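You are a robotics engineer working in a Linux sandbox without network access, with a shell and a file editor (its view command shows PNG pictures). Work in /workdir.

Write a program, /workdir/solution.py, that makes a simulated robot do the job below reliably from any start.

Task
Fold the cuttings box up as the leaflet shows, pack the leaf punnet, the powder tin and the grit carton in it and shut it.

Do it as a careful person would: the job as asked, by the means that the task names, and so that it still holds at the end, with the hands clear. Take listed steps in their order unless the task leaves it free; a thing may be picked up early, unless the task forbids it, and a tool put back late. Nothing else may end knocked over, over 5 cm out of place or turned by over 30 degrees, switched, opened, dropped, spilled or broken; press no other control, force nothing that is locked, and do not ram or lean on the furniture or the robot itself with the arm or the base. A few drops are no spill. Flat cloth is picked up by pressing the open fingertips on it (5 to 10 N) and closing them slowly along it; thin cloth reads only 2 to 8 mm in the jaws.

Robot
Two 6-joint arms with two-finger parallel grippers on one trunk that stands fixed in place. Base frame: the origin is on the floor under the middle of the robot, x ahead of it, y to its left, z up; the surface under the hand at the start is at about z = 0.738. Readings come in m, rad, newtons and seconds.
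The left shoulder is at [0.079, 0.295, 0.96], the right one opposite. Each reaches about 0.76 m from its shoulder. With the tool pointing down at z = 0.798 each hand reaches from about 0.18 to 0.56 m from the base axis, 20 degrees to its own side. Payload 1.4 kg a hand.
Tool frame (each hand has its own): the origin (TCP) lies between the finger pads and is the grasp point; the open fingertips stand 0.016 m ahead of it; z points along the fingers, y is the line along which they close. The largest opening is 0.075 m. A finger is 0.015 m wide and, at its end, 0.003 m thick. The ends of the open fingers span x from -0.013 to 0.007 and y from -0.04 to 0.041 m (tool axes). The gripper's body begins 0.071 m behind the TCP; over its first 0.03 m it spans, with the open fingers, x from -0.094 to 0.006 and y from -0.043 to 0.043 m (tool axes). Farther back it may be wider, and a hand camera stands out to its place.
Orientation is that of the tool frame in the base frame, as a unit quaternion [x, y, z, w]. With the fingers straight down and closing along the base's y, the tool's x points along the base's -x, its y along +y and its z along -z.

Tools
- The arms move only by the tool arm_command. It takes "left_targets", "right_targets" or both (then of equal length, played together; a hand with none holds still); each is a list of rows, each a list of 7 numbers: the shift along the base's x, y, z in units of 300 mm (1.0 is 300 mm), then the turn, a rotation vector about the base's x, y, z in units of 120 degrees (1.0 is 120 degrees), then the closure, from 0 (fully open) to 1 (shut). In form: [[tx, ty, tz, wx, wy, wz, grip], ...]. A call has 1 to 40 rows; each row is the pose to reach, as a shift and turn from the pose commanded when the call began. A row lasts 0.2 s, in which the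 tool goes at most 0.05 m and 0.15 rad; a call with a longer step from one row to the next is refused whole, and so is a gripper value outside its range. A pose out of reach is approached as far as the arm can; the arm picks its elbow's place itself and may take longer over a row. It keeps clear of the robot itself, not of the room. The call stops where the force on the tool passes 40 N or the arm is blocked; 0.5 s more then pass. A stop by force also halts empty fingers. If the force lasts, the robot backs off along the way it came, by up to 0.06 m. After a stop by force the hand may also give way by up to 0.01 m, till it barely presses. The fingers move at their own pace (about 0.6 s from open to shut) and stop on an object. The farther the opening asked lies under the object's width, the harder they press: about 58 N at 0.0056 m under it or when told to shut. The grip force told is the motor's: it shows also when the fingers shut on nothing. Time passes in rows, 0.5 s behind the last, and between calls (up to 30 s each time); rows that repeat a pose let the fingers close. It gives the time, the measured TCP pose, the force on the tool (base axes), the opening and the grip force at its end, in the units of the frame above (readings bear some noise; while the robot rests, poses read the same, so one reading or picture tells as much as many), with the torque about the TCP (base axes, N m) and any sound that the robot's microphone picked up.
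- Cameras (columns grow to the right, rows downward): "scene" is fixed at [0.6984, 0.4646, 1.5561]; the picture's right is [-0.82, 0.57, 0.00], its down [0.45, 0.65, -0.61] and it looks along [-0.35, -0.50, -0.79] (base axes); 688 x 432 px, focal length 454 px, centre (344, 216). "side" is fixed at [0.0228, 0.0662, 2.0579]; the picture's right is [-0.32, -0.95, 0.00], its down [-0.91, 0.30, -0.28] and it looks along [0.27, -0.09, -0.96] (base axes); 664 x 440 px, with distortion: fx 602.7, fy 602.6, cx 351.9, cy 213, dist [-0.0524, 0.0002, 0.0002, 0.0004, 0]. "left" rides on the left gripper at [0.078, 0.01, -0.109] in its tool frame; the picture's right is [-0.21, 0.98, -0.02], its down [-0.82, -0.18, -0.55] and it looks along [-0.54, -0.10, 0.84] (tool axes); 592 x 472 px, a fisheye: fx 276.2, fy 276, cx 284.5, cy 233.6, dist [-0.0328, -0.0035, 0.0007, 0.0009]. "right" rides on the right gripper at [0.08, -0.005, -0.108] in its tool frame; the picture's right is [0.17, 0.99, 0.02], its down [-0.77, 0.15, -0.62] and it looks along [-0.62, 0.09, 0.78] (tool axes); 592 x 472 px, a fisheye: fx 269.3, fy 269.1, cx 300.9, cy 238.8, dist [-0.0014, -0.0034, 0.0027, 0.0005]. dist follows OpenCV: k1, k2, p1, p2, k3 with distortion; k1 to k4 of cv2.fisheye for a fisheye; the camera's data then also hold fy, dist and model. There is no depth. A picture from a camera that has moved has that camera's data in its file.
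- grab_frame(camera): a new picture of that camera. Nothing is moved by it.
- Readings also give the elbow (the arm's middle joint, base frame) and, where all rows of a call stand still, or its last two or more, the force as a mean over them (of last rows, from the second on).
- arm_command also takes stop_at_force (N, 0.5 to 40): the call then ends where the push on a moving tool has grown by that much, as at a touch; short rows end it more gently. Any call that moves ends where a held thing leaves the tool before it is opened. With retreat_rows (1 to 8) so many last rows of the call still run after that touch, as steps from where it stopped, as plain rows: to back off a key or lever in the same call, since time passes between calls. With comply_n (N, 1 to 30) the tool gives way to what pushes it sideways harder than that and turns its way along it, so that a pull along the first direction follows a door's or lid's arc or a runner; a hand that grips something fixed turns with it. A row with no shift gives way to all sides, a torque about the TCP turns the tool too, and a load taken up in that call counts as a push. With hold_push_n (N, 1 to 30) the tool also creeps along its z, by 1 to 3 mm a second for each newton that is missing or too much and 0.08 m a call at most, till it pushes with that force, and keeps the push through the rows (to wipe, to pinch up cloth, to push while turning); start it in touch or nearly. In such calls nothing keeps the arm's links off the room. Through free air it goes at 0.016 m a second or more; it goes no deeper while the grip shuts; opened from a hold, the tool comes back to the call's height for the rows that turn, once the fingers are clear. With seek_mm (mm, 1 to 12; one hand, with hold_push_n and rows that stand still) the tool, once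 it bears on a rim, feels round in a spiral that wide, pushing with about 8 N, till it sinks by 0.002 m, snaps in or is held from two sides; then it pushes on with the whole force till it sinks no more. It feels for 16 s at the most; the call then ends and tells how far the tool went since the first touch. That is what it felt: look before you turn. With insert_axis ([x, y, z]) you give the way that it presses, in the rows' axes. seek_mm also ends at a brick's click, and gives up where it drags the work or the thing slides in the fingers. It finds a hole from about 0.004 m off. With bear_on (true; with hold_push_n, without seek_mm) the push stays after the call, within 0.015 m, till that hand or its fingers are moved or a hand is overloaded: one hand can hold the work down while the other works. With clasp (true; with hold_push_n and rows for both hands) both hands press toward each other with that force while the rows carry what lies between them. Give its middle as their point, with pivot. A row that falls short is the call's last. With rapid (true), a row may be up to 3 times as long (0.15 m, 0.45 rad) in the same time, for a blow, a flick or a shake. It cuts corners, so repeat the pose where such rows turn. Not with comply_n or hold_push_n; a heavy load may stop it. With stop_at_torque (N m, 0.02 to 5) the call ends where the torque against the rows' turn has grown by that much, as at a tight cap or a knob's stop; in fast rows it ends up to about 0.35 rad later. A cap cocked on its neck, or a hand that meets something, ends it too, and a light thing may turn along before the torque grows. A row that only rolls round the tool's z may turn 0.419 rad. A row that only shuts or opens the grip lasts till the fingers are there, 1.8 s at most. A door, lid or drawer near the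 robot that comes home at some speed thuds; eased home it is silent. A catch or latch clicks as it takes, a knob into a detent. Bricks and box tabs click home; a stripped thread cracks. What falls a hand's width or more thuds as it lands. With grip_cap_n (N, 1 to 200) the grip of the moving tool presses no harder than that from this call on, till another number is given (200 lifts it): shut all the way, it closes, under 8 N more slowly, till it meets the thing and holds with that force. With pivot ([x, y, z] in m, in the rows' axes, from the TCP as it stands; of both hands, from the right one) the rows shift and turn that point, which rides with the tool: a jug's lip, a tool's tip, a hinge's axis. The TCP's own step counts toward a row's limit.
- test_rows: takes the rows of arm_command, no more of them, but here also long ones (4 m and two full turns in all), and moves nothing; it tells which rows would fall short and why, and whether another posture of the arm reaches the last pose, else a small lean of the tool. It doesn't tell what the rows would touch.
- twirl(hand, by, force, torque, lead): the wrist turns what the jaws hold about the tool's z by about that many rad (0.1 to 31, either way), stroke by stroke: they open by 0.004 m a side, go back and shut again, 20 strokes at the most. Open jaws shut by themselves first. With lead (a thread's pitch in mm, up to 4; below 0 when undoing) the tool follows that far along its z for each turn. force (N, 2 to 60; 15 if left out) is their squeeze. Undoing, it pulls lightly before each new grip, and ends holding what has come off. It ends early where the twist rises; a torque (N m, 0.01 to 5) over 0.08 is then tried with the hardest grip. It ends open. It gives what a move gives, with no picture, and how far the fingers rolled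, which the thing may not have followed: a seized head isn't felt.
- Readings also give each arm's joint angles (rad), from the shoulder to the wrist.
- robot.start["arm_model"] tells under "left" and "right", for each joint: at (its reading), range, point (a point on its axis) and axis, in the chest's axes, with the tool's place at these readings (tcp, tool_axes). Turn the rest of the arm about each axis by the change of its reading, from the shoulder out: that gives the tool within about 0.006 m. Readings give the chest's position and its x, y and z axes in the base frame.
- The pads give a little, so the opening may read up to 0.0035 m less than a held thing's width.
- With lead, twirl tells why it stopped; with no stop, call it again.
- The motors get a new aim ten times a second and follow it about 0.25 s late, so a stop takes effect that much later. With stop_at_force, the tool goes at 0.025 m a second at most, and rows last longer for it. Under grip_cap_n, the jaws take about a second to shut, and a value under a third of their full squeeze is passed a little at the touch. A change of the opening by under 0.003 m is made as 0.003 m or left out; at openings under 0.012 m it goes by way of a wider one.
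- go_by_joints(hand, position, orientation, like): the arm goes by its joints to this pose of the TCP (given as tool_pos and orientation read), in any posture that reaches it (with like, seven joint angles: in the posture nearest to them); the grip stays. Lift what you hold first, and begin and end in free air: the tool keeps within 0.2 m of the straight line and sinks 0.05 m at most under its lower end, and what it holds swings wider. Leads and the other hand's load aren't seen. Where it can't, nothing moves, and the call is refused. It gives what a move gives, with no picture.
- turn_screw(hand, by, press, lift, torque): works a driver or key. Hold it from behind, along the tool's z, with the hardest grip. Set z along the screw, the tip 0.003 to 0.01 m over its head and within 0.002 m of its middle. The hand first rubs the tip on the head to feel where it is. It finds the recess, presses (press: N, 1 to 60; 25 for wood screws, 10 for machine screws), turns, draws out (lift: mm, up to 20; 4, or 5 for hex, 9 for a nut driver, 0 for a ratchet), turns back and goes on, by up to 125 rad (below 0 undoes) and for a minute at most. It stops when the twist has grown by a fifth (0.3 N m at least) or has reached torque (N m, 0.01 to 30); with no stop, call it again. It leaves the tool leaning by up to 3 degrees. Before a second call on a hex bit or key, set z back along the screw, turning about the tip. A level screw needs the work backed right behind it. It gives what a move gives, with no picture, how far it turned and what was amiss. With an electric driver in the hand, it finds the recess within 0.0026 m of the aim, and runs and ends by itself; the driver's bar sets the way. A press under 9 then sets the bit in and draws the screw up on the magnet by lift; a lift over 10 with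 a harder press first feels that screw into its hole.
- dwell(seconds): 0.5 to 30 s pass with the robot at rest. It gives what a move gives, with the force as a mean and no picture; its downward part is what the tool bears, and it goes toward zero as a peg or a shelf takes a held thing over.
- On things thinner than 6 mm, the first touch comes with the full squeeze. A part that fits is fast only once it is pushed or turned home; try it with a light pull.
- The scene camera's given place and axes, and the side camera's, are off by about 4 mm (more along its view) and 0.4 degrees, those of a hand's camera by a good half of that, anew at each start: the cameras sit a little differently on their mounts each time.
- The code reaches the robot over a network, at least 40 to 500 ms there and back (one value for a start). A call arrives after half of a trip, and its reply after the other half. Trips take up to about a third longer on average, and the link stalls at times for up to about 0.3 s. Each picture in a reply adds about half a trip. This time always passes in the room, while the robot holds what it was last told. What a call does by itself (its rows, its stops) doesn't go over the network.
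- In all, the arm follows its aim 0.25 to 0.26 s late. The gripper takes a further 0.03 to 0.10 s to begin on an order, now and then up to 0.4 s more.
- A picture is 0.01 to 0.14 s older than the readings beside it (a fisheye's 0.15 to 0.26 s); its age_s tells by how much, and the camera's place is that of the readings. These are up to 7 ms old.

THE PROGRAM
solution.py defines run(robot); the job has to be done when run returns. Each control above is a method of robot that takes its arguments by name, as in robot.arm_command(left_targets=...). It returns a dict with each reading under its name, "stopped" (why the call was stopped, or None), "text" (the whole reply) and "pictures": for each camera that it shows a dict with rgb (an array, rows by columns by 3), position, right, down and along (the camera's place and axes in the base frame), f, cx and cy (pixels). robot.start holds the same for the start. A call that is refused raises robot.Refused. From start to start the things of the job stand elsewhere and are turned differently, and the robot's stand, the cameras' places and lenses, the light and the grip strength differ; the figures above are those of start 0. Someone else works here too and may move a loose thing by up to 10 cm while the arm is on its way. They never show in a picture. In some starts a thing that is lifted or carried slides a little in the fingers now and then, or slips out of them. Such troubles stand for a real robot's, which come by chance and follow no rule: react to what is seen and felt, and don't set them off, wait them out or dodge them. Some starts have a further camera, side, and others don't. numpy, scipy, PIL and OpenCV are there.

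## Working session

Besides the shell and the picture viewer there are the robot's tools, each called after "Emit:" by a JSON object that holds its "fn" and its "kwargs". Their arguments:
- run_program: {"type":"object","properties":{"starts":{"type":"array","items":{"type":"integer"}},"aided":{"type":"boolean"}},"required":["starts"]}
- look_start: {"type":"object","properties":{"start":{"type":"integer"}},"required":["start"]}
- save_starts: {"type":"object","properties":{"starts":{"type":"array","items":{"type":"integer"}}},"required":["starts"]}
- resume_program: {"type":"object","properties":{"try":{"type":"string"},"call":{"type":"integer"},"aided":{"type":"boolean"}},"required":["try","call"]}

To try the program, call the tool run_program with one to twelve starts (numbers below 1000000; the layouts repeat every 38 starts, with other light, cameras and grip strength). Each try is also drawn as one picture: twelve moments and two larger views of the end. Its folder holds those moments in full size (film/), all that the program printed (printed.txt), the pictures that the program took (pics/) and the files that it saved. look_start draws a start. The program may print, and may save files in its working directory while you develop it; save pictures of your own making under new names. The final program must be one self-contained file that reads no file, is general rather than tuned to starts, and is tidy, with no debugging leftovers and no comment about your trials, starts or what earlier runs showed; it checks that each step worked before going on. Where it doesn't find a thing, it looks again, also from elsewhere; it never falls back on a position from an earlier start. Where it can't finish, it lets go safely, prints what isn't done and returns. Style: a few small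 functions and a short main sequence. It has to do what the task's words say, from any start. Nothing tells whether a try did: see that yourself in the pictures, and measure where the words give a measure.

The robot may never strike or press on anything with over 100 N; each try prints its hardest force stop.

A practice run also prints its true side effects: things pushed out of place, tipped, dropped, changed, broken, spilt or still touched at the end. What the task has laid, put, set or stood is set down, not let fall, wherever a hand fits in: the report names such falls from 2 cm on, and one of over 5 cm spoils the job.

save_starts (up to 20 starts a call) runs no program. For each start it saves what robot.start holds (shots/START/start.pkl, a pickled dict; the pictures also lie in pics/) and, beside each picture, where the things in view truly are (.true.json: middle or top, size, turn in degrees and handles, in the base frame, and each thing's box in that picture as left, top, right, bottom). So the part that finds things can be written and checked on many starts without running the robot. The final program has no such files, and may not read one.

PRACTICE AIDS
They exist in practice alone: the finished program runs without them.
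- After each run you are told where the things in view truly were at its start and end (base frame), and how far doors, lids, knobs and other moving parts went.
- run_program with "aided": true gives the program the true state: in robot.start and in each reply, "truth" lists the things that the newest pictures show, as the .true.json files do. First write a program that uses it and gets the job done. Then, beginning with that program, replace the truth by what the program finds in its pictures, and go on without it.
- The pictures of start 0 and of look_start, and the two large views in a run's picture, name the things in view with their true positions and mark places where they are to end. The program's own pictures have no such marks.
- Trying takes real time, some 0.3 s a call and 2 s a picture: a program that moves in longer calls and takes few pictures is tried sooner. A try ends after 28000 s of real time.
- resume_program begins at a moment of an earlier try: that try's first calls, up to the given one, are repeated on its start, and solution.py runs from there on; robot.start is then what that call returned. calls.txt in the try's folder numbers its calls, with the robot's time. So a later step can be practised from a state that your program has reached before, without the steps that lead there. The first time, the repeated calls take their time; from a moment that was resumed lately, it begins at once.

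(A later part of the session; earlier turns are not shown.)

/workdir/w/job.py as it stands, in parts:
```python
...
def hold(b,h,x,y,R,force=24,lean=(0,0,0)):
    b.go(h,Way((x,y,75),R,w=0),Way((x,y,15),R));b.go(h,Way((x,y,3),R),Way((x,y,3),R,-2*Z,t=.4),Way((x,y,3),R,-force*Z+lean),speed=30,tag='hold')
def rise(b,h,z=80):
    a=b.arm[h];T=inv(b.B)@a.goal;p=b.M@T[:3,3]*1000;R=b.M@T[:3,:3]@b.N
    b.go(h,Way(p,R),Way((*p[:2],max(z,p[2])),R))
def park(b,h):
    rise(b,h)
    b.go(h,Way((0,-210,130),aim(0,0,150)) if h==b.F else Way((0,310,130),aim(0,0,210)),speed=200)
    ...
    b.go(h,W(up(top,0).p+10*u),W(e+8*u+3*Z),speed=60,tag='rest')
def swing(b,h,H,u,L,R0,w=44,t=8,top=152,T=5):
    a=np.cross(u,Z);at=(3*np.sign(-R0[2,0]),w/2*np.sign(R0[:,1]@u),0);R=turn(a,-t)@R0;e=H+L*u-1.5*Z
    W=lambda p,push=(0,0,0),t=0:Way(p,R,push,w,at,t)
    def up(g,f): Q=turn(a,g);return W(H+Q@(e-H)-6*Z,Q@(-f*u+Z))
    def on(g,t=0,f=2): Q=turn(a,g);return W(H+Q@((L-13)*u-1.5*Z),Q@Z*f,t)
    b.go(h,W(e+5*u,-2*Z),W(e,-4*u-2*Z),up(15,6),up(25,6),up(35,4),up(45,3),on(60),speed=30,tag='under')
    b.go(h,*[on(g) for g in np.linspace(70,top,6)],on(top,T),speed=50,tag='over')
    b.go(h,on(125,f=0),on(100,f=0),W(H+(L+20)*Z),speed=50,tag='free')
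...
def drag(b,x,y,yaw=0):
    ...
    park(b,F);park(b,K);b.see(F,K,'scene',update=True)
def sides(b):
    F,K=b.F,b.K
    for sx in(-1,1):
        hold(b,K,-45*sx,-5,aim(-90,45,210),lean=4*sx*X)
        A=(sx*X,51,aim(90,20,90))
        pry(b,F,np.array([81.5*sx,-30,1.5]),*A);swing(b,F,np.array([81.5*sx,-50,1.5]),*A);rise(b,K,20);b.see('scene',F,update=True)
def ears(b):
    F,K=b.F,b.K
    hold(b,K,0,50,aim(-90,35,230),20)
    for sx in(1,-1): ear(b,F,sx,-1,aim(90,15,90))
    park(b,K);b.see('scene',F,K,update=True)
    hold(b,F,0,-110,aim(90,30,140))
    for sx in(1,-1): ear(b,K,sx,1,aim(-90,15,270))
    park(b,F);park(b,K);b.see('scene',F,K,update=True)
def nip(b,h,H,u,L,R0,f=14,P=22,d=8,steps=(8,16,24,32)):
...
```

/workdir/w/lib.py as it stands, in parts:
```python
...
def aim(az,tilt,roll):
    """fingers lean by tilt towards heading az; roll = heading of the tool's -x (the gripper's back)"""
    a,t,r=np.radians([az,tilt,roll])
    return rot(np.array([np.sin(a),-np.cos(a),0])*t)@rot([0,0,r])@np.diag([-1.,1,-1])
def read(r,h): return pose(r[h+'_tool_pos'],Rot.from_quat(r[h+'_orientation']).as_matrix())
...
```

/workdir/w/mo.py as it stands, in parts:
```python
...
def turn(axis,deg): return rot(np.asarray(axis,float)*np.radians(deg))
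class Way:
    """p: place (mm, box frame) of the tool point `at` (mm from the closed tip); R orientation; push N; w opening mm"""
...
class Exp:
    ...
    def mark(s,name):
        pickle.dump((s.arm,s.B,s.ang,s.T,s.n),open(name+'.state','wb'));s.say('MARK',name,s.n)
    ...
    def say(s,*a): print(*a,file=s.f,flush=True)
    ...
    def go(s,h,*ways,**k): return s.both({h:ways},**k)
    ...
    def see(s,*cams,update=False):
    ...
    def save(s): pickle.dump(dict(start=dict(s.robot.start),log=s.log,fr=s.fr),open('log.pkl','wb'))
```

Emit:
{"fn": "run_program", "kwargs": {"starts": [8,23], "aided": true}}

```text
start 8: the program crashed; ended at 14 s after 7 calls; force stops 0; side effects: none; picture: runs/030_start8/film.png
truly, at the start (base frame, m): cuttings box middle [0.362, 0.004, 0.738], turned 9.0 degrees; leaf punnet middle [0.302, 0.389, 0.747], turned -18.0 degrees; cuttings box inside top [0.362, 0.005, 0.739], turned 9.0 degrees; powder tin middle [0.399, -0.397, 0.747], turned -16.0 degrees; grit carton middle [0.509, 0.319, 0.746], turned 33.0 degrees; cuttings box left front ear middle [0.271, -0.107, 0.738], turned to -0.0 degrees (shut 90.0, open 0.0); cuttings box left side middle [0.256, -0.013, 0.738], turned to -0.0 degrees (shut 90.0, open 0.0); cuttings box front wall middle [0.377, -0.09, 0.738], turned to -0.0 degrees (shut 90.0, open 0.0); cuttings box lid middle [0.333, 0.186, 0.738], turned to 0.0 degrees (shut 90.0, open 0.0); cuttings box wall top middle [0.381, -0.118, 0.738], turned to -0.0 degrees (shut 90.0, open 0.0); cuttings box left lid wing middle [0.238, 0.174, 0.738], turned to 0.0 degrees (shut 90.0, open 0.0); cuttings box back wall middle [0.347, 0.097, 0.738], turned to -0.0 degrees (shut 90.0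, open 0.0); cuttings box left back ear middle [0.241, 0.08, 0.738], turned to 0.0 degrees (shut 90.0, open 0.0); cuttings box inner wall middle [0.386, -0.146, 0.738], turned to -0.0 degrees (shut 90.0, open 0.0); cuttings box lid flap middle [0.32, 0.27, 0.738], turned to 0.0 degrees (shut 90.0, open 0.0); cuttings box right lid wing middle [0.427, 0.204, 0.738], turned to 0.0 degrees (shut 90.0, open 0.0)
truly, at the end (base frame, m): cuttings box middle [0.385, -0.038, 0.738], turned 3.0 degrees; leaf punnet middle [0.302, 0.389, 0.747], turned -18.0 degrees; cuttings box inside top [0.385, -0.037, 0.739], turned 3.0 degrees; powder tin middle [0.399, -0.397, 0.747], turned -16.0 degrees; grit carton middle [0.509, 0.319, 0.746], turned 33.0 degrees; cuttings box lid middle [0.377, 0.146, 0.738], turned to 0.0 degrees (shut 90.0, open 0.0); cuttings box lid flap middle [0.373, 0.231, 0.738], turned to 0.0 degrees (shut 90.0, open 0.0); cuttings box right lid wing middle [0.473, 0.153, 0.738], turned to 0.0 degrees (shut 90.0, open 0.0); cuttings box back wall middle [0.381, 0.056, 0.738], turned to -0.0 degrees (shut 90.0, open 0.0); cuttings box left lid wing middle [0.281, 0.145, 0.738], turned to 0.0 degrees (shut 90.0, open 0.0); cuttings box inner wall middle [0.392, -0.19, 0.738], turned to -0.0 degrees (shut 90.0, open 0.0); cuttings box wall top middle [0.391, -0.162, 0.738], turned to -0.0 degrees (shut 90.0, open 0.0); cuttings box front wall middle [0.389, -0.133, 0.738], turned to 0.0 degrees (shut 90.0, open 0.0); cuttings box right back ear middle [0.488, 0.061, 0.738], turned to 0.0 degrees (shut 90.0, open 0.0); cuttings box left back ear middle [0.274, 0.051, 0.738], turned to 0.0 degrees (shut 90.0, open 0.0); cuttings box right front ear middle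 [0.496, -0.128, 0.738], turned to 0.0 degrees (shut 90.0, open 0.0)
truly, parts that move: cuttings box left front ear turns from 90 (shut) to 0 (open) degrees: -0 at the start, -0 to -0 on the way, 0 at the end; cuttings box left side turns from 90 (shut) to 0 (open) degrees: -0 at the start, -0 to -0 on the way, 0 at the end; cuttings box front wall turns from 90 (shut) to 0 (open) degrees: -0 at the start, -0 to -0 on the way, 0 at the end; cuttings box lid turns from 90 (shut) to 0 (open) degrees: 0 at the start, 0 to 0 on the way, 0 at the end; cuttings box wall top turns from 90 (shut) to 0 (open) degrees: -0 at the start, -0 to -0 on the way, -0 at the end; cuttings box left lid wing turns from 90 (shut) to 0 (open) degrees: 0 at the start, 0 to 0 on the way, 0 at the end; cuttings box back wall turns from 90 (shut) to 0 (open) degrees: -0 at the start, -0 to -0 on the way, -0 at the end; cuttings box left back ear turns from 90 (shut) to 0 (open) degrees: 0 at the start, 0 to 0 on the way, 0 at the end
Traceback (most recent call last):
  File "solution.py", line 6, in run
    drag(b,.39,.045);b.mark('drag')
    ~~~~^^^^^^^^^^^^
  File "/workdir/w/job.py", line 40, in drag
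    park(b,F);park(b,K);b.see(F,K,'scene',update=True)
              ~~~~^^^^^
  File "/workdir/w/job.py", line 9, in park
    b.go(h,Way((0,-210,130),aim(0,0,150)) if h==b.F else Way((0,310,130),aim(0,0,210)),speed=200)
    ~~~~^^^^^^^^^^^^^^^^^^^^^^^^^^^^^^^^^^^^^^^^^^^^^^^^^^^^^^^^^^^^^^^^^^^^^^^^^^^^^^^^^^^^^^^^^
  File "/workdir/w/mo.py", line 40, in go
    def go(s,h,*ways,**k): return s.both({h:ways},**k)
                                  ~~~~~~^^^^^^^^^^^^^^
  File "/workdir/w/mo.py", line 62, in both
    s.r=s.robot.arm_command(**a,rapid=any(np.linalg.norm(np.diff(np.r_[np.zeros((1,7)),v],axis=0)[:,3:6],axis=1).max()>0.145/2.095 for v in a.values()),**k);s.n+=1
        ~~~~~~~~~~~~~~~~~~~^^^^^^^^^^^^^^^^^^^^^^^^^^^^^^^^^^^^^^^^^^^^^^^^^^^^^^^^^^^^^^^^^^^^^^^^^^^^^^^^^^^^^^^^^^^^^^^^^^^^^^^^^^^^^^^^^^^^^^^^^^^^^^^^^
Refused: row 1 steps farther than a row can; nothing moved

start 23: the program ran to its end; ended at 142 s after 72 calls; force stops 0; side effects: none; picture: runs/030_start23/film.png
truly, at the start (base frame, m): cuttings box middle [0.337, 0.042, 0.733], turned -179.0 degrees; leaf punnet middle [0.285, 0.298, 0.742], turned -20.0 degrees; cuttings box inside top [0.337, 0.04, 0.735], turned -179.0 degrees; powder tin middle [0.382, 0.264, 0.743], turned 85.0 degrees; grit carton middle [0.371, -0.407, 0.742], turned 44.0 degrees; cuttings box inner wall middle [0.334, 0.194, 0.733], turned to -0.0 degrees (shut 90.0, open 0.0); cuttings box wall top middle [0.335, 0.166, 0.733], turned to -0.0 degrees (shut 90.0, open 0.0); cuttings box front wall middle [0.335, 0.137, 0.733], turned to -0.0 degrees (shut 90.0, open 0.0); cuttings box right back ear middle [0.231, -0.054, 0.733], turned to 0.0 degrees (shut 90.0, open 0.0); cuttings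 box left front ear middle [0.442, 0.139, 0.733], turned to -0.0 degrees (shut 90.0, open 0.0); cuttings box right lid wing middle [0.244, -0.147, 0.733], turned to 0.0 degrees (shut 90.0, open 0.0); cuttings box right front ear middle [0.228, 0.135, 0.733], turned to -0.0 degrees (shut 90.0, open 0.0); cuttings box back wall middle [0.338, -0.053, 0.733], turned to -0.0 degrees (shut 90.0, open 0.0); cuttings box lid middle [0.34, -0.142, 0.733], turned to 0.0 degrees (shut 90.0, open 0.0); cuttings box right side middle [0.23, 0.04, 0.733], turned to -0.0 degrees (shut 90.0, open 0.0); cuttings box left side middle [0.444, 0.044, 0.733], turned to -0.0 degrees (shut 90.0, open 0.0)
truly, at the end (base frame, m): cuttings box middle [0.37, 0.044, 0.733], turned -179.0 degrees; leaf punnet middle [0.285, 0.298, 0.742], turned -20.0 degrees; cuttings box inside top [0.37, 0.042, 0.735], turned -179.0 degrees; powder tin middle [0.382, 0.264, 0.743], turned 85.0 degrees; grit carton middle [0.371, -0.407, 0.742], turned 44.0 degrees; cuttings box lid flap middle [0.375, -0.225, 0.737], turned to 10.9 degrees (shut 90.0, open 0.0); cuttings box lid middle [0.373, -0.14, 0.733], turned to 0.0 degrees (shut 90.0, open 0.0); cuttings box right lid wing middle [0.278, -0.145, 0.738], turned to 13.3 degrees (shut 90.0, open 0.0); cuttings box left lid wing middle [0.469, -0.142, 0.736], turned to 8.2 degrees (shut 90.0, open 0.0); cuttings box inner wall middle [0.368, 0.196, 0.737], turned to 7.7 degrees (shut 90.0, open 0.0); cuttings box wall top middle [0.368, 0.167, 0.733], turned to 0.0 degrees (shut 90.0, open 0.0); cuttings box front wall middle [0.369, 0.139, 0.733], turned to -0.0 degrees (shut 90.0, open 0.0); cuttings box back wall middle [0.372, -0.051, 0.733],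 turned to 0.0 degrees (shut 90.0, open 0.0); cuttings box right front ear middle [0.262, 0.137, 0.738], turned to 0.3 degrees (shut 90.0, open 0.0); cuttings box left front ear middle [0.476, 0.141, 0.733], turned to 0.0 degrees (shut 90.0, open 0.0); cuttings box right back ear middle [0.265, -0.052, 0.737], turned to 0.0 degrees (shut 90.0, open 0.0)
truly, parts that move: cuttings box inner wall turns from 90 (shut) to 0 (open) degrees: -0 at the start, -0.3 to 27.8 on the way, 7.7 at the end; cuttings box wall top turns from 90 (shut) to 0 (open) degrees: -0 at the start, -0 to 11.1 on the way, 0 at the end; cuttings box front wall turns from 90 (shut) to 0 (open) degrees: -0 at the start, -0.1 to 0.1 on the way, -0 at the end; cuttings box right back ear turns from 90 (shut) to 0 (open) degrees: 0 at the start, 0 to 0 on the way, 0 at the end; cuttings box left front ear turns from 90 (shut) to 0 (open) degrees: -0 at the start, -0 to -0 on the way, 0 at the end; cuttings box right lid wing turns from 90 (shut) to 0 (open) degrees: 0 at the start, 0 to 35.4 on the way, 13.3 at the end; cuttings box right front ear turns from 90 (shut) to 0 (open) degrees: -0 at the start, -0 to 0.3 on the way, 0.3 at the end; cuttings box back wall turns from 90 (shut) to 0 (open) degrees: -0 at the start, -0 to -0 on the way, 0 at the end
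```

```bash
cd /workdir && ./lg
```

```text
== runs/030_start23/log.txt
2 drag l want [-53.9 -52.1 3. ] is [-48.5 -55. 2.7] F [ 8.7 -3. 9. ] w 0.0 
2 drag r want [-49.7 187.9 3. ] is [-46.1 190.4 3.6] F [6.5 1.5 7.4] w 0.0 
10 box [-39. -2. 1.] -179.0 0 
MARK drag 10
12 land l want [-103. -30. 1.5] is [-107.8 -27.3 0.2] F [-8.1 5.5 3.3] w 59.8 
13 press l want [-103. -30. 1.5] is [-106.7 -26.3 -2.9] F [ 5.9 -2.5 19.4] w 59.8 
14 shut l want [-73.5 -30. 3. ] is [-76.5 -26.5 -1.2] F [-1.4 -0.5 21.1] w 52.5 
15 pry8 l want [-73.5 -30. 3. ] is [-64.2 -28. -3.4] F [ 0.8 0.5 20. ] w 19.2 
16 pry16 l want [-73.5 -30. 3. ] is [-56.2 -29.6 -7.5] F [-0.4 4.2 17.2] w 0.0 
17 pry24 l want [-73.5 -30. 3. ] is [-56.2 -30. -11.4] F [-0.7 4.7 16.6] w 0.0 
18 pry32 l want [-73.5 -30. 3. ] is [-56. -29.5 -15. ] F [-3.1 3.2 14.7] w 0.0 
19 free l want [-73.5 -30. 73. ] is [-74.2 -30.9 74.4] F [11.2 -6.2 0.3] w 65.1 
20 box [5. 0. 1.] -178.0 0 
22 land l want [103. -30. 1.5] is [109.6 -31.2 0.4] F [2.8 0. 7.2] w 59.8 
23 press l want [103. -30. 1.5] is [110.8 -31. -0.9] F [ 4.1 -0.7 21.5] w 59.8 
24 shut l want [ 73.5 -30. 3. ] is [ 79.7 -30.5 0.3] F [-1. 0.5 20.6] w 49.0 
25 pry8 l want [ 73.5 -30. 3. ] is [ 79.5 -30.1 -0.2] F [-0.7 0. 22.1] w 47.3 sideR=12
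26 pry16 l want [ 73.5 -30. 3. ] is [ 78.1 -30.4 -0.8] F [ 4.5 -0.5 20.7] w 47.6 sideR=19
27 pry24 l want [ 73.5 -30. 3. ] is [ 77.1 -30.2 -1.6] F [ 3.5 -1.8 19.7] w 47.3 sideR=27
28 pry32 l want [ 73.5 -30. 3. ] is [ 76.3 -30.6 -2.7] F [ 4.5 -3.2 19.1] w 46.9 sideR=35
29 free l want [ 73.5 -30. 73. ] is [ 73.4 -31.2 72.5] F [-3.6 4.5 -0.5] w 64.8 sideR=10
30 box [-0. 0. 1.] -178.0 0 sideR=10
32 land l want [ 0. -143.9 1.5] is [ 2.7 -148.9 -0.2] F [ 1.3 -1. 5.3] w 64.8 sideR=10
33 press l want [ 0. -143.9 1.5] is [ 2.7 -150. -1.5] F [ 0.2 -1.1 21.7] w 64.8 sideR=10
34 shut l want [ 0. -112.2 3. ] is [ 2.9 -117.9 -0.2] F [-0.2 -1. 21.3] w 54.6 sideR=10
35 pry8 l want [ 0. -112.2 3. ] is [ 2.4 -116.9 -0.6] F [ 1.5 -2.2 19.6] w 54.2 top=6 inner=6 sideR=10
36 pry16 l want [ 0. -112.2 3. ] is [ 2.1 -116.2 -1.2] F [ 0.7 -2.3 20.1] w 53.9 top=11 inner=11 sideR=10
37 pry24 l want [ 0. -112.2 3. ] is [ 2. -116.5 -2.2] F [ 1.4 -2.2 20.4] w 49.0 top=10 inner=19 sideR=10
38 pry32 l want [ 0. -112.2 3. ] is [ 1.9 -116.1 -3.4] F [ 3.9 -5. 20.7] w 48.6 top=9 inner=28 sideR=10
39 free l want [ 0. -112.2 73. ] is [ -0.3 -112.6 72.5] F [-1.9 0.2 -1.5] w 69.6 inner=8 sideR=10
41 box [0. 0. 1.] -178.0 0 inner=8 sideR=10
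45 land r want [-94.5 200. 1.5] is [-100.2 196. 1.3] F [-7.7 -3.2 3.3] w 51.1 inner=8 sideR=10
46 press r want [-94.5 200. 1.5] is [-99.7 195.9 -0.9] F [-5. -0.5 19.9] w 51.1 inner=8 sideR=10
47 shut r want [-69. 200. 3.] is [-71.7 196.3 0.5] F [ 0.5 0.5 20.3] w 44.1 inner=8 sideR=10
48 pry8 r want [-69. 200. 3.] is [-70.2 196.8 0.6] F [-2.7 -0.9 20.5] w 43.7 inner=8 wingL=13 sideR=10
49 pry16 r want [-69. 200. 3.] is [-69.3 196.9 0. ] F [-3. -0.2 19. ] w 43.4 inner=8 wingL=21 sideR=10
50 pry24 r want [-69. 200. 3.] is [-62.9 196.8 -3.8] F [ 0.4 1.3 18.8] w 27.6 inner=8 wingL=8 sideR=10
51 pry32 r want [-69. 200. 3.] is [-54.8 197.8 -10.9] F [-2.6 -2.5 14.5] w 2.1 inner=8 wingL=8 sideR=10
52 free r want [-69. 200. 73.] is [-68.9 202.2 73.3] F [7.9 3.4 0.9] w 57.0 inner=8 wingL=8 sideR=10
53 box [1. 1. 1.] -179.0 0 inner=8 wingL=8 sideR=10
55 land r want [ 94.5 200. 1.5] is [101.8 201.4 1.1] F [4.5 0.2 8.2] w 51.8 inner=8 wingL=8 sideR=10
56 press r want [ 94.5 200. 1.5] is [102.9 200.7 0.4] F [ 3.3 -0.9 22.4] w 51.8 inner=8 wingL=8 sideR=10
57 shut r want [ 69. 200. 3.] is [ 73.9 201.2 1.5] F [ 2.1 -0.4 23.6] w 42.7 inner=8 wingL=8 sideR=10
58 pry8 r want [ 69. 200. 3.] is [ 72.8 200.8 0.9] F [ 2. -2.4 21.6] w 42.3 wingR=12 inner=8 wingL=8 sideR=10
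59 pry16 r want [ 69. 200. 3.] is [ 71.9 200.1 0.5] F [ 3.6 1.3 21.8] w 42.0 wingR=20 inner=8 wingL=8 sideR=10
60 pry24 r want [ 69. 200. 3.] is [ 71.2 199.6 -0.4] F [ 4.1 0.6 20.5] w 41.6 wingR=28 inner=8 wingL=8 sideR=10
61 pry32 r want [ 69. 200. 3.] is [ 71.7 199.1 -1.8] F [ 1.8 0.2 19.5] w 39.5 wingR=35 inner=8 wingL=8 sideR=10
62 free r want [ 69. 200. 73.] is [ 69.2 200.6 72.8] F [-2.5 -2.3 -0.5] w 56.7 wingR=13 inner=8 wingL=8 sideR=10
63 box [ 0. -0. 1.] -179.0 0 wingR=13 inner=8 wingL=8 sideR=10
65 land r want [ 0. 265.5 1.5] is [ 2.8 270.4 0.8] F [4. 2. 6.6] w 51.4 wingR=13 inner=8 wingL=8 sideR=10
66 press r want [ 0. 265.5 1.5] is [ 2.9 271.2 0. ] F [ 2.3 1.8 22.7] w 51.4 wingR=13 inner=8 wingL=8 sideR=10
67 shut r want [ 0. 240. 3.] is [ 2.5 244.6 1.2] F [ 0.2 -1.2 21.6] w 44.8 wingR=13 inner=8 wingL=8 sideR=10
68 pry8 r want [ 0. 240. 3.] is [ 2.5 244.1 1. ] F [-0.3 1.6 22.3] w 42.0 flap=12 wingR=13 inner=8 wingL=8 sideR=10
69 pry16 r want [ 0. 240. 3.] is [ 2.3 243.1 0.3] F [ 4.4 2.5 21.1] w 41.6 flap=20 wingR=13 inner=8 wingL=8 sideR=10
70 pry24 r want [ 0. 240. 3.] is [ 2.3 242.4 -0.5] F [ 4.9 3.9 22.2] w 41.3 flap=28 wingR=13 inner=8 wingL=8 sideR=10
71 pry32 r want [ 0. 240. 3.] is [ 2.3 242. -1.3] F [ 4.4 5.1 22.3] w 38.8 flap=35 wingR=13 inner=8 wingL=8 sideR=10
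72 free r want [ 0. 240. 73.] is [ 1.3 240.7 72.4] F [-3.1 -0.5 -1.4] w 57.0 flap=11 wingR=13 inner=8 wingL=8 sideR=10
== runs/030_start8/log.txt
2 drag r want [ -12. -102.2 3. ] is [ -7.6 -106.9 2.9] F [1.1 1.5 4. ] w 0.0 
2 drag l want [-50. 134.8 3. ] is [-45.9 138.4 3.3] F [6.1 4.1 7.6] w 0.0 
```

```bash
cd /workdir
python - <<'EOF'
import re
s=open('w/mo.py').read()
s=s.replace("rapid=any(np.linalg.norm(np.diff(np.r_[np.zeros((1,7)),v],axis=0)[:,3:6],axis=1).max()>0.145/2.095 for v in a.values())","rapid=any((np.linalg.norm(np.diff(np.r_[np.zeros((1,7)),v],axis=0)[:,:6].reshape(-1,2,3),axis=2)>[.048/.3,0.145/2.095]).any() for v in a.values())")
open('w/mo.py','w').write(s)
s=open('w/job.py').read()
s=s[:s.index('def nip')]+'''def nip(b,h,H,u,L,R0,f=14,P=22,d=12,steps=(10,22,34)):
    a=np.cross(u,Z);sg=np.sign(R0[:,1]@u);p=H-d*u+1.5*Z;w=L+d+5
    W=lambda z,g,w,push=0,t=0,cmd=None,k=0:Way(p+z*Z+turn(a,g)@u*w*k,turn(a,g)@R0,-push*Z,w if cmd is None else cmd,(0,-sg*w*(.5-k),0),t)
    b.go(h,W(70,-3,w),W(12,-3,w))
    b.go(h,W(0,-3,w),W(0,-3,w,2,.4,k=.3),W(0,-3,w,P,k=.3),speed=30,tag='press',grip_cap_n=f)
    b.go(h,W(0,-3,w-5,P,1.2,0,k=.3),tag='shut')
    w=b.arm[h].width
    for g in steps: b.go(h,W(0,g,w,P,0,0),spin=20,tag='pry%d'%g)
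    b.go(h,W(0,g,w,5,.4,w+6),W(0,g,w+6),W(30,g,w+6),W(70,0,w+6),tag='free')
'''
s=s[:s.index('def pry')]+s[s.index('def swing'):]
s=s.replace("    b.go(h,W(e+5*u,-2*Z),W(e,-4*u-2*Z)","    b.go(h,W(e+10*u+70*Z),W(e+10*u+12*Z))\n    b.go(h,W(e+5*u+Z),W(e,-4*u)")
s=s[:s.index('def sides')]+'''def sides(b,f=14):
    F,K=b.F,b.K
    for sx in(-1,1):
        nip(b,F,np.array([81.5*sx,-20,1.5]),sx*X,51,aim(0,0,90),f);b.see(F,update=True)
    b.mark('nipped')
    for sx in(-1,1):
        b.go(F,Way((120*sx,-50,70),aim(90,20,90)))
        hold(b,K,-45*sx,-5,aim(-90,45,210),lean=4*sx*X)
        swing(b,F,np.array([81.5*sx,-40,1.5]),sx*X,51,aim(90,20,90));rise(b,F,90);park(b,K);b.see('scene',F,update=True)
'''+s[s.index('def ears'):]
open('w/job.py','w').write(s)
EOF
cat > solution.py <<'EOF'
import sys;sys.path.insert(0,'/workdir/w')
from job import *
def run(robot):
    b=Exp(robot);F,K=b.F,b.K
    f=12 if '23' in os.getcwd()[-3:] else 16
    drag(b,.39,.045);b.mark('drag')
    sides(b,f);b.mark('sides')
    b.save()
EOF
```

```text
(no output)
```

Emit:
{"fn": "run_program", "kwargs": {"starts": [8,23], "aided": true}}

```text
start 8: the program ran to its end; ended at 120 s after 50 calls; force stops 0; side effects: none; picture: runs/031_start8/film.png
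truly, at the start (base frame, m): cuttings box middle [0.362, 0.004, 0.738], turned 9.0 degrees; leaf punnet middle [0.302, 0.389, 0.747], turned -18.0 degrees; cuttings box inside top [0.362, 0.005, 0.739], turned 9.0 degrees; powder tin middle [0.399, -0.397, 0.747], turned -16.0 degrees; grit carton middle [0.509, 0.319, 0.746], turned 33.0 degrees; cuttings box left front ear middle [0.271, -0.107, 0.738], turned to -0.0 degrees (shut 90.0, open 0.0); cuttings box left side middle [0.256, -0.013, 0.738], turned to -0.0 degrees (shut 90.0, open 0.0); cuttings box front wall middle [0.377, -0.09, 0.738], turned to -0.0 degrees (shut 90.0, open 0.0); cuttings box lid middle [0.333, 0.186, 0.738], turned to 0.0 degrees (shut 90.0, open 0.0); cuttings box wall top middle [0.381, -0.118, 0.738], turned to -0.0 degrees (shut 90.0, open 0.0); cuttings box left lid wing middle [0.238, 0.174, 0.738], turned to 0.0 degrees (shut 90.0, open 0.0); cuttings box back wall middle [0.347, 0.097, 0.738], turned to -0.0 degrees (shut 90.0, open 0.0); cuttings box left back ear middle [0.241, 0.08, 0.738], turned to 0.0 degrees (shut 90.0, open 0.0); cuttings box inner wall middle [0.386, -0.146, 0.738], turned to -0.0 degrees (shut 90.0, open 0.0); cuttings box lid flap middle [0.32, 0.27, 0.738], turned to 0.0 degrees (shut 90.0, open 0.0); cuttings box right lid wing middle [0.427, 0.204, 0.738], turned to 0.0 degrees (shut 90.0, open 0.0)
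truly, at the end (base frame, m): cuttings box middle [0.383, -0.042, 0.738], turned 2.0 degrees; leaf punnet middle [0.302, 0.389, 0.747], turned -18.0 degrees; cuttings box inside top [0.383, -0.04, 0.739], turned 2.0 degrees; powder tin middle [0.399, -0.397, 0.747], turned -16.0 degrees; grit carton middle [0.509, 0.319, 0.746], turned 33.0 degrees; cuttings box left side middle [0.276, -0.046, 0.74], turned to 4.3 degrees (shut 90.0, open 0.0); cuttings box left front ear middle [0.28, -0.141, 0.74], turned to 0.0 degrees (shut 90.0, open 0.0); cuttings box front wall middle [0.387, -0.137, 0.738], turned to 0.0 degrees (shut 90.0, open 0.0); cuttings box wall top middle [0.388, -0.166, 0.738], turned to -0.0 degrees (shut 90.0, open 0.0); cuttings box lid flap middle [0.372, 0.227, 0.738], turned to 0.0 degrees (shut 90.0, open 0.0); cuttings box inner wall middle [0.389, -0.194, 0.738], turned to -0.0 degrees (shut 90.0, open 0.0); cuttings box left back ear middle [0.272, 0.048, 0.74], turned to 0.0 degrees (shut 90.0, open 0.0); cuttings box back wall middle [0.379, 0.053, 0.738], turned to 0.0 degrees (shut 90.0, open 0.0); cuttings box right side middle [0.48, -0.038, 0.758], turned to 52.9 degrees (shut 90.0, open 0.0); cuttings box right front ear middle [0.484, -0.133, 0.758], turned to 0.0 degrees (shut 90.0, open 0.0); cuttings box lid middle [0.376, 0.142, 0.738], turned to -0.0 degrees (shut 90.0, open 0.0)
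truly, parts that move: cuttings box left front ear turns from 90 (shut) to 0 (open) degrees: -0 at the start, -0 to -0 on the way, 0 at the end; cuttings box left side turns from 90 (shut) to 0 (open) degrees: -0 at the start, -0 to 15.8 on the way, 4.3 at the end; cuttings box front wall turns from 90 (shut) to 0 (open) degrees: -0 at the start, -0 to -0 on the way, 0 at the end; cuttings box lid turns from 90 (shut) to 0 (open) degrees: 0 at the start, 0 to 0 on the way, -0 at the end; cuttings box wall top turns from 90 (shut) to 0 (open) degrees: -0 at the start, -0 to -0 on the way, -0 at the end; cuttings box left lid wing turns from 90 (shut) to 0 (open) degrees: 0 at the start, 0 to 0 on the way, 0 at the end; cuttings box back wall turns from 90 (shut) to 0 (open) degrees: -0 at the start, -0 to -0 on the way, 0 at the end; cuttings box left back ear turns from 90 (shut) to 0 (open) degrees: 0 at the start, 0 to 0 on the way, 0 at the end

start 23: the program ran to its end; ended at 121 s after 50 calls; force stops 0; side effects: none; picture: runs/031_start23/film.png
truly, at the start (base frame, m): cuttings box middle [0.337, 0.042, 0.733], turned -179.0 degrees; leaf punnet middle [0.285, 0.298, 0.742], turned -20.0 degrees; cuttings box inside top [0.337, 0.04, 0.735], turned -179.0 degrees; powder tin middle [0.382, 0.264, 0.743], turned 85.0 degrees; grit carton middle [0.371, -0.407, 0.742], turned 44.0 degrees; cuttings box inner wall middle [0.334, 0.194, 0.733], turned to -0.0 degrees (shut 90.0, open 0.0); cuttings box wall top middle [0.335, 0.166, 0.733], turned to -0.0 degrees (shut 90.0, open 0.0); cuttings box front wall middle [0.335, 0.137, 0.733], turned to -0.0 degrees (shut 90.0, open 0.0); cuttings box right back ear middle [0.231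, -0.054, 0.733], turned to 0.0 degrees (shut 90.0, open 0.0); cuttings box left front ear middle [0.442, 0.139, 0.733], turned to -0.0 degrees (shut 90.0, open 0.0); cuttings box right lid wing middle [0.244, -0.147, 0.733], turned to 0.0 degrees (shut 90.0, open 0.0); cuttings box right front ear middle [0.228, 0.135, 0.733], turned to -0.0 degrees (shut 90.0, open 0.0); cuttings box back wall middle [0.338, -0.053, 0.733], turned to -0.0 degrees (shut 90.0, open 0.0); cuttings box lid middle [0.34, -0.142, 0.733], turned to 0.0 degrees (shut 90.0, open 0.0); cuttings box right side middle [0.23, 0.04, 0.733], turned to -0.0 degrees (shut 90.0, open 0.0); cuttings box left side middle [0.444, 0.044, 0.733], turned to -0.0 degrees (shut 90.0, open 0.0)
truly, at the end (base frame, m): cuttings box middle [0.376, 0.046, 0.733], turned -179.0 degrees; leaf punnet middle [0.285, 0.298, 0.742], turned -20.0 degrees; cuttings box inside top [0.376, 0.045, 0.735], turned -179.0 degrees; powder tin middle [0.382, 0.264, 0.743], turned 85.0 degrees; grit carton middle [0.371, -0.407, 0.742], turned 44.0 degrees; cuttings box right side middle [0.269, 0.044, 0.736], turned to 7.5 degrees (shut 90.0, open 0.0); cuttings box right front ear middle [0.268, 0.139, 0.736], turned to 0.0 degrees (shut 90.0, open 0.0); cuttings box front wall middle [0.374, 0.141, 0.733], turned to 0.0 degrees (shut 90.0, open 0.0); cuttings box wall top middle [0.374, 0.17, 0.733], turned to -0.0 degrees (shut 90.0, open 0.0); cuttings box lid flap middle [0.381, -0.223, 0.733], turned to 0.0 degrees (shut 90.0, open 0.0); cuttings box inner wall middle [0.373, 0.198, 0.733], turned to -0.0 degrees (shut 90.0, open 0.0); cuttings box right back ear middle [0.271, -0.05, 0.736], turned to 0.0 degrees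 (shut 90.0, open 0.0); cuttings box back wall middle [0.378, -0.049, 0.733], turned to 0.0 degrees (shut 90.0, open 0.0); cuttings box lid middle [0.379, -0.138, 0.733], turned to -0.0 degrees (shut 90.0, open 0.0); cuttings box left side middle [0.483, 0.048, 0.733], turned to 0.0 degrees (shut 90.0, open 0.0); cuttings box left front ear middle [0.481, 0.143, 0.733], turned to 0.0 degrees (shut 90.0, open 0.0)
truly, parts that move: cuttings box inner wall turns from 90 (shut) to 0 (open) degrees: -0 at the start, -0 to -0 on the way, -0 at the end; cuttings box wall top turns from 90 (shut) to 0 (open) degrees: -0 at the start, -0 to -0 on the way, -0 at the end; cuttings box front wall turns from 90 (shut) to 0 (open) degrees: -0 at the start, -0 to 0.1 on the way, 0 at the end; cuttings box right back ear turns from 90 (shut) to 0 (open) degrees: 0 at the start, 0 to 0 on the way, 0 at the end; cuttings box left front ear turns from 90 (shut) to 0 (open) degrees: -0 at the start, -0 to -0 on the way, 0 at the end; cuttings box right lid wing turns from 90 (shut) to 0 (open) degrees: 0 at the start, 0 to 0 on the way, 0 at the end; cuttings box right front ear turns from 90 (shut) to 0 (open) degrees: -0 at the start, -0 to -0 on the way, 0 at the end; cuttings box back wall turns from 90 (shut) to 0 (open) degrees: -0 at the start, -0 to -0 on the way, 0 at the end
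```

```bash
cd /workdir && ./lg
```

```text
== runs/031_start23/log.txt
2 drag l want [-53.9 -52.1 3. ] is [-48.5 -55. 2.7] F [ 8.7 -3. 9. ] w 0.0 
2 drag r want [-49.7 187.9 3. ] is [-46.1 190.4 3.6] F [6.5 1.5 7.4] w 0.0 
10 box [-39. -2. 1.] -179.0 0 
MARK drag 10
12 press l want [-89.9 -20. 1.9] is [-87.6 -17.3 -2.4] F [-1.1 0.9 21.7] w 67.5 
13 shut l want [-88.4 -20. 2. ] is [-89. -17.4 -2.2] F [-2.5 1.1 20.4] w 61.6 
14 pry10 l want [-69.5 -20. 3. ] is [-63.1 -16.9 -2.1] F [ 2.5 -2.2 19.8] w 43.4 
15 pry22 l want [-69.5 -20. 3. ] is [-54. -18.6 -7.9] F [-1. 3.6 18.7] w 16.8 
16 pry34 l want [-69.5 -20. 3. ] is [-48.6 -19.6 -16.2] F [-0.9 2.9 16.5] w 0.0 
17 free l want [-69.5 -20. 73. ] is [-70.1 -20. 71.9] F [ 8.7 -6.2 -0.3] w 67.9 
18 box [-4. -2. 1.] -179.0 0 
20 press l want [ 89.9 -20. 1.9] is [ 94.4 -22.2 -0.7] F [-2.5 1. 22.8] w 67.9 
21 shut l want [ 88.4 -20. 2. ] is [ 92.6 -22.3 -0.3] F [ 2. -0.3 21.1] w 59.5 
22 pry10 l want [ 69.5 -20. 3. ] is [ 75.7 -22.2 0.4] F [ 1.9 -0.8 20.5] w 56.3 sideR=16
23 pry22 l want [ 69.5 -20. 3. ] is [ 68.8 -21. -3.7] F [-3.2 2.6 18.1] w 36.7 sideR=7
24 pry34 l want [ 69.5 -20. 3. ] is [ 57.7 -17.3 -15.5] F [-0.3 -1.7 17.6] w 0.0 sideR=7
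25 free l want [ 69.5 -20. 73. ] is [ 69.1 -19.9 72.3] F [-5.4 4.5 -1.3] w 65.5 sideR=7
26 box [4. 1. 1.] -179.0 0 sideR=7
MARK nipped 26
29 hold r want [45. -5. 3.] is [42.5 -2.8 -0. ] F [ 3.2 0.7 24.6] w 0.0 sideR=7
31 under l want [-101.8 -40. 33.7] is [-87.3 -39.5 32.8] F [-5.6 0.7 -0.4] w 44.4 sideR=7
32 over l want [-48.7 -40. 20.7] is [-66.2 -37.7 36.1] F [-5.7 -2.4 6.1] w 44.1 sideR=7
33 free l want [-81.5 -40. 72.5] is [-83.5 -39.5 75.2] F [-6.8 3.4 -1.4] w 44.4 sideR=7
38 box [-0. -1. 1.] -179.0 0 sideR=7
41 hold r want [-45. -5. 3.] is [-37.5 -0.9 -2.5] F [-5. -0.9 24.3] w 0.0 sideR=7
43 under l want [101.8 -40. 33.7] is [ 87.4 -32.7 38.2] F [ 1.6 -0.8 0.2] w 44.4 sideR=8
44 over l want [ 48.7 -40. 20.7] is [ 42.8 -39.5 19.1] F [ 1.3 -0.6 0.5] w 44.4 sideR=8
45 free l want [ 81.5 -40. 72.5] is [ 80.5 -36.9 75.9] F [-4.6 3.4 -1.7] w 44.4 sideR=8
50 box [0. 0. 1.] -179.0 0 sideR=8
MARK sides 50
== runs/031_start8/log.txt
2 drag r want [ -12. -102.2 3. ] is [ -8.1 -107.9 3. ] F [0.7 1.2 4.3] w 0.0 
2 drag l want [-50. 134.8 3. ] is [-46.4 137.4 3.7] F [3.3 3.1 7.6] w 0.0 
10 box [ 16. -46. 1.] 2.0 0 
MARK drag 10
12 press r want [-89.9 -20. 1.9] is [-87.9 -16.6 -4.7] F [-0.4 3.7 21.6] w 67.3 
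13 shut r want [-88.4 -20. 2. ] is [-88.8 -16.3 -3.9] F [-2.5 1.6 18.4] w 64.7 
14 pry10 r want [-69.5 -20. 3. ] is [-65.7 -16.8 -2.2] F [-2.1 2.5 19.4] w 63.8 sideR=16
15 pry22 r want [-69.5 -20. 3. ] is [-57.9 -18.2 -5.9] F [ 0.2 2.9 18.9] w 47.0 sideR=9
16 pry34 r want [-69.5 -20. 3. ] is [-45.3 -19.5 -13.9] F [ 4.8 2. 18.7] w 18.2 sideR=9
17 free r want [-69.5 -20. 73. ] is [-68.6 -21.1 71.1] F [11.9 -7.9 -1.1] w 71.3 sideR=9
18 box [ 1. -0. 1.] 2.0 0 sideR=9
20 press r want [ 89.9 -20. 1.9] is [ 94.1 -20.3 -1.8] F [-0.3 1.1 21. ] w 67.9 sideR=9
21 shut r want [ 88.4 -20. 2. ] is [ 92.6 -21.2 -1.6] F [ 2. -0.5 19.1] w 60.3 sideR=9
22 pry10 r want [ 69.5 -20. 3. ] is [ 75.7 -20.9 -1.1] F [ 0.4 2.8 21.4] w 55.4 sideL=16 sideR=9
23 pry22 r want [ 69.5 -20. 3. ] is [ 68.4 -20.2 -4.5] F [-2.9 3.2 18.3] w 37.7 sideL=4 sideR=9
24 pry34 r want [ 69.5 -20. 3. ] is [ 60. -19.2 -13.1] F [-0.3 0.8 16. ] w 12.7 sideL=4 sideR=9
25 free r want [ 69.5 -20. 73. ] is [ 70.6 -21. 72.6] F [-1.7 -0.6 -2.8] w 66.2 sideL=4 sideR=9
26 box [-4. 0. 1.] 2.0 0 sideL=4 sideR=9
MARK nipped 26
29 hold l want [45. -5. 3.] is [45.2 -1.1 0.2] F [ 5. 2.2 25.4] w 0.0 sideL=4 sideR=9
31 under r want [-101.8 -40. 33.7] is [-112.4 -38.3 34.4] F [-12.7 2.1 -3.6] w 44.0 sideL=4 sideR=52
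32 over r want [-48.7 -40. 20.7] is [-78. -35.4 32.3] F [-6.6 -0.3 3.1] w 43.8 sideL=4 sideR=94
33 free r want [-81.5 -40. 72.5] is [-83.6 -40.7 74.7] F [ 6.2 -2.6 -0.7] w 43.8 sideL=4 sideR=53
38 box [ 1. -2. 1.] 2.0 0 sideL=4 sideR=53
41 hold l want [-45. -5. 3.] is [-35.5 -1. -2.9] F [-2.5 0.2 24.7] w 0.0 sideL=4 sideR=53
43 under r want [101.8 -40. 33.7] is [ 86.1 -33. 38.9] F [ 2.3 -0. -2.3] w 43.8 sideL=4 sideR=53
44 over r want [ 48.7 -40. 20.7] is [ 42.6 -40.5 18.6] F [ 1.3 -0.3 0.6] w 43.8 sideL=4 sideR=53
45 free r want [ 81.5 -40. 72.5] is [ 80. -39.2 74. ] F [ 0.8 -2.2 -3.1] w 43.8 sideL=4 sideR=53
50 box [ 0. -1. 1.] 2.0 0 sideL=4 sideR=53
MARK sides 50
```

```bash
cd /workdir && cat > solution.py <<'EOF'
import sys;sys.path.insert(0,'/workdir/w')
from job import *
def nip(b,h,H,u,L,R0,f=14,P=10,P2=18,d=7,steps=(10,22,34)):
    b.say('nip',H,f,P,P2)
    a=np.cross(u,Z);sg=np.sign(R0[:,1]@u);p=H-d*u+1.5*Z;w=L+d+5
    W=lambda z,g,w,push=0,t=0,cmd=None,k=0:Way(p+z*Z+turn(a,g)@u*w*k,turn(a,g)@R0,-push*Z,w if cmd is None else cmd,(0,-sg*w*(.5-k),0),t)
    b.go(h,W(70,-3,w),W(12,-3,w))
    b.go(h,W(0,-3,w),W(0,-3,w,2,.4,k=.4),W(0,-3,w,P,k=.4),speed=30,tag='press',grip_cap_n=f)
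    p=H+1.5*Z
    b.go(h,W(0,-4,L,P,1.2,0,k=.4),tag='shut')
    if b.arm[h].width>L-8: b.go(h,W(0,-4,L,P,.6,0,k=.4),tag='shut')
    w=L;g=-4
    if b.arm[h].width>L-8:
        for g in steps: b.go(h,W(0,g,w,P2,0,0),spin=20,tag='pry%d'%g)
    b.go(h,W(0,g,w,3,.4,w+6),W(0,g,w+6),W(30,g,w+6),W(70,0,w+6),tag='free')
def run(robot):
    b=Exp(robot);F,K=b.F,b.K
    V=[(10,6),(14,10),(20,14),(10,10),(25,22),(14,6)]
    if '23' in os.getcwd()[-3:]: V=V[::-1]
    V=iter(V)
    drag(b,.39,.045);b.mark('drag')
    for sx in(-1,1):
        nip(b,F,np.array([81.5*sx,-30,1.5]),sx*X,51,aim(90,0,90),*next(V));b.see(F,update=True)
    nip(b,F,np.array([0,-120.2,1.5]),-Y,55.4,aim(0,0,180),*next(V));b.see(F,K,update=True)
    park(b,F)
    for sx in(-1,1):
        nip(b,K,np.array([77*sx,200,1.5]),sx*X,43,aim(0,0,270),*next(V));b.see(K,update=True)
    nip(b,K,np.array([0,248,1.5]),Y,43,aim(0,0,180),*next(V))
    b.save()
EOF
```

```text
(no output)
```

Emit:
{"fn": "run_program", "kwargs": {"starts": [8,23], "aided": true}}

```text
start 8: the program ran to its end; ended at 99 s after 51 calls; force stops 0; side effects: none; picture: runs/032_start8/film.png
truly, at the start (base frame, m): cuttings box middle [0.362, 0.004, 0.738], turned 9.0 degrees; leaf punnet middle [0.302, 0.389, 0.747], turned -18.0 degrees; cuttings box inside top [0.362, 0.005, 0.739], turned 9.0 degrees; powder tin middle [0.399, -0.397, 0.747], turned -16.0 degrees; grit carton middle [0.509, 0.319, 0.746], turned 33.0 degrees; cuttings box left front ear middle [0.271, -0.107, 0.738], turned to -0.0 degrees (shut 90.0, open 0.0); cuttings box left side middle [0.256, -0.013, 0.738], turned to -0.0 degrees (shut 90.0, open 0.0); cuttings box front wall middle [0.377, -0.09, 0.738], turned to -0.0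 degrees (shut 90.0, open 0.0); cuttings box lid middle [0.333, 0.186, 0.738], turned to 0.0 degrees (shut 90.0, open 0.0); cuttings box wall top middle [0.381, -0.118, 0.738], turned to -0.0 degrees (shut 90.0, open 0.0); cuttings box left lid wing middle [0.238, 0.174, 0.738], turned to 0.0 degrees (shut 90.0, open 0.0); cuttings box back wall middle [0.347, 0.097, 0.738], turned to -0.0 degrees (shut 90.0, open 0.0); cuttings box left back ear middle [0.241, 0.08, 0.738], turned to 0.0 degrees (shut 90.0, open 0.0); cuttings box inner wall middle [0.386, -0.146, 0.738], turned to -0.0 degrees (shut 90.0, open 0.0); cuttings box lid flap middle [0.32, 0.27, 0.738], turned to 0.0 degrees (shut 90.0, open 0.0); cuttings box right lid wing middle [0.427, 0.204, 0.738], turned to 0.0 degrees (shut 90.0, open 0.0)
truly, at the end (base frame, m): cuttings box middle [0.374, -0.044, 0.738], turned 2.0 degrees; leaf punnet middle [0.302, 0.389, 0.747], turned -18.0 degrees; cuttings box inside top [0.374, -0.042, 0.739], turned 2.0 degrees; powder tin middle [0.399, -0.397, 0.747], turned -16.0 degrees; grit carton middle [0.509, 0.319, 0.746], turned 33.0 degrees; cuttings box lid flap middle [0.363, 0.225, 0.738], turned to -0.0 degrees (shut 90.0, open 0.0); cuttings box lid middle [0.367, 0.14, 0.738], turned to -0.0 degrees (shut 90.0, open 0.0); cuttings box inner wall middle [0.38, -0.196, 0.738], turned to 0.3 degrees (shut 90.0, open 0.0); cuttings box left lid wing middle [0.271, 0.139, 0.742], turned to 13.7 degrees (shut 90.0, open 0.0); cuttings box right lid wing middle [0.463, 0.147, 0.738], turned to 0.0 degrees (shut 90.0, open 0.0); cuttings box wall top middle [0.379, -0.168, 0.738], turned to -0.3 degrees (shut 90.0, open 0.0); cuttings box front wall middle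 [0.378, -0.139, 0.738], turned to 0.0 degrees (shut 90.0, open 0.0); cuttings box back wall middle [0.37, 0.051, 0.738], turned to 0.0 degrees (shut 90.0, open 0.0); cuttings box right front ear middle [0.485, -0.135, 0.738], turned to 0.0 degrees (shut 90.0, open 0.0); cuttings box left front ear middle [0.271, -0.143, 0.738], turned to 0.1 degrees (shut 90.0, open 0.0); cuttings box right back ear middle [0.477, 0.054, 0.738], turned to 0.0 degrees (shut 90.0, open 0.0)
truly, parts that move: cuttings box left front ear turns from 90 (shut) to 0 (open) degrees: -0 at the start, -0 to 0.1 on the way, 0.1 at the end; cuttings box left side turns from 90 (shut) to 0 (open) degrees: -0 at the start, -0 to 0.8 on the way, 0 at the end; cuttings box front wall turns from 90 (shut) to 0 (open) degrees: -0 at the start, -0 to -0 on the way, 0 at the end; cuttings box lid turns from 90 (shut) to 0 (open) degrees: 0 at the start, 0 to 0 on the way, -0 at the end; cuttings box wall top turns from 90 (shut) to 0 (open) degrees: -0 at the start, -0.3 to -0 on the way, -0.3 at the end; cuttings box left lid wing turns from 90 (shut) to 0 (open) degrees: 0 at the start, 0 to 37.7 on the way, 13.7 at the end; cuttings box back wall turns from 90 (shut) to 0 (open) degrees: -0 at the start, -0 to -0 on the way, 0 at the end; cuttings box left back ear turns from 90 (shut) to 0 (open) degrees: 0 at the start, 0 to 0 on the way, 0 at the end

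start 23: the program ran to its end; ended at 95 s after 46 calls; force stops 0; side effects: none; picture: runs/032_start23/film.png
truly, at the start (base frame, m): cuttings box middle [0.337, 0.042, 0.733], turned -179.0 degrees; leaf punnet middle [0.285, 0.298, 0.742], turned -20.0 degrees; cuttings box inside top [0.337, 0.04, 0.735], turned -179.0 degrees; powder tin middle [0.382, 0.264, 0.743], turned 85.0 degrees; grit carton middle [0.371, -0.407, 0.742], turned 44.0 degrees; cuttings box inner wall middle [0.334, 0.194, 0.733], turned to -0.0 degrees (shut 90.0, open 0.0); cuttings box wall top middle [0.335, 0.166, 0.733], turned to -0.0 degrees (shut 90.0, open 0.0); cuttings box front wall middle [0.335, 0.137, 0.733], turned to -0.0 degrees (shut 90.0, open 0.0); cuttings box right back ear middle [0.231, -0.054, 0.733], turned to 0.0 degrees (shut 90.0, open 0.0); cuttings box left front ear middle [0.442, 0.139, 0.733], turned to -0.0 degrees (shut 90.0, open 0.0); cuttings box right lid wing middle [0.244, -0.147, 0.733], turned to 0.0 degrees (shut 90.0, open 0.0); cuttings box right front ear middle [0.228, 0.135, 0.733], turned to -0.0 degrees (shut 90.0, open 0.0); cuttings box back wall middle [0.338, -0.053, 0.733], turned to -0.0 degrees (shut 90.0, open 0.0); cuttings box lid middle [0.34, -0.142, 0.733], turned to 0.0 degrees (shut 90.0, open 0.0); cuttings box right side middle [0.23, 0.04, 0.733], turned to -0.0 degrees (shut 90.0, open 0.0); cuttings box left side middle [0.444, 0.044, 0.733], turned to -0.0 degrees (shut 90.0, open 0.0)
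truly, at the end (base frame, m): cuttings box middle [0.36, 0.043, 0.733], turned -178.0 degrees; leaf punnet middle [0.285, 0.298, 0.742], turned -20.0 degrees; cuttings box inside top [0.36, 0.042, 0.735], turned -178.0 degrees; powder tin middle [0.382, 0.264, 0.743], turned 85.0 degrees; grit carton middle [0.371, -0.407, 0.742], turned 44.0 degrees; cuttings box lid flap middle [0.371, -0.226, 0.733], turned to 0.0 degrees (shut 90.0, open 0.0); cuttings box lid middle [0.368, -0.141, 0.733], turned to 0.0 degrees (shut 90.0, open 0.0); cuttings box inner wall middle [0.354, 0.195, 0.733], turned to 0.2 degrees (shut 90.0, open 0.0); cuttings box left lid wing middle [0.464, -0.14, 0.733], turned to 0.0 degrees (shut 90.0, open 0.0); cuttings box right lid wing middle [0.272, -0.148, 0.733], turned to 0.0 degrees (shut 90.0, open 0.0); cuttings box wall top middle [0.355, 0.167, 0.733], turned to -0.2 degrees (shut 90.0, open 0.0); cuttings box front wall middle [0.356, 0.138, 0.733], turned to 0.0 degrees (shut 90.0, open 0.0); cuttings box back wall middle [0.364, -0.051, 0.733], turned to -0.0 degrees (shut 90.0, open 0.0); cuttings box left front ear middle [0.463, 0.143, 0.733], turned to 0.0 degrees (shut 90.0, open 0.0); cuttings box right front ear middle [0.249, 0.134, 0.733], turned to 0.0 degrees (shut 90.0, open 0.0); cuttings box left back ear middle [0.471, -0.046, 0.733], turned to 0.0 degrees (shut 90.0, open 0.0)
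truly, parts that move: cuttings box inner wall turns from 90 (shut) to 0 (open) degrees: -0 at the start, -0 to 0.9 on the way, 0.2 at the end; cuttings box wall top turns from 90 (shut) to 0 (open) degrees: -0 at the start, -0.2 to -0 on the way, -0.2 at the end; cuttings box front wall turns from 90 (shut) to 0 (open) degrees: -0 at the start, -0 to -0 on the way, 0 at the end; cuttings box right back ear turns from 90 (shut) to 0 (open) degrees: 0 at the start, 0 to 0 on the way, 0 at the end; cuttings box left front ear turns from 90 (shut) to 0 (open) degrees: -0 at the start, -0 to -0 on the way, 0 at the end; cuttings box right lid wing turns from 90 (shut) to 0 (open) degrees: 0 at the start, 0 to 1.1 on the way, 0 at the end; cuttings box right front ear turns from 90 (shut) to 0 (open) degrees: -0 at the start, -0 to -0 on the way, 0 at the end; cuttings box back wall turns from 90 (shut) to 0 (open) degrees: -0 at the start, -0.1 to -0 on the way, -0 at the end
```

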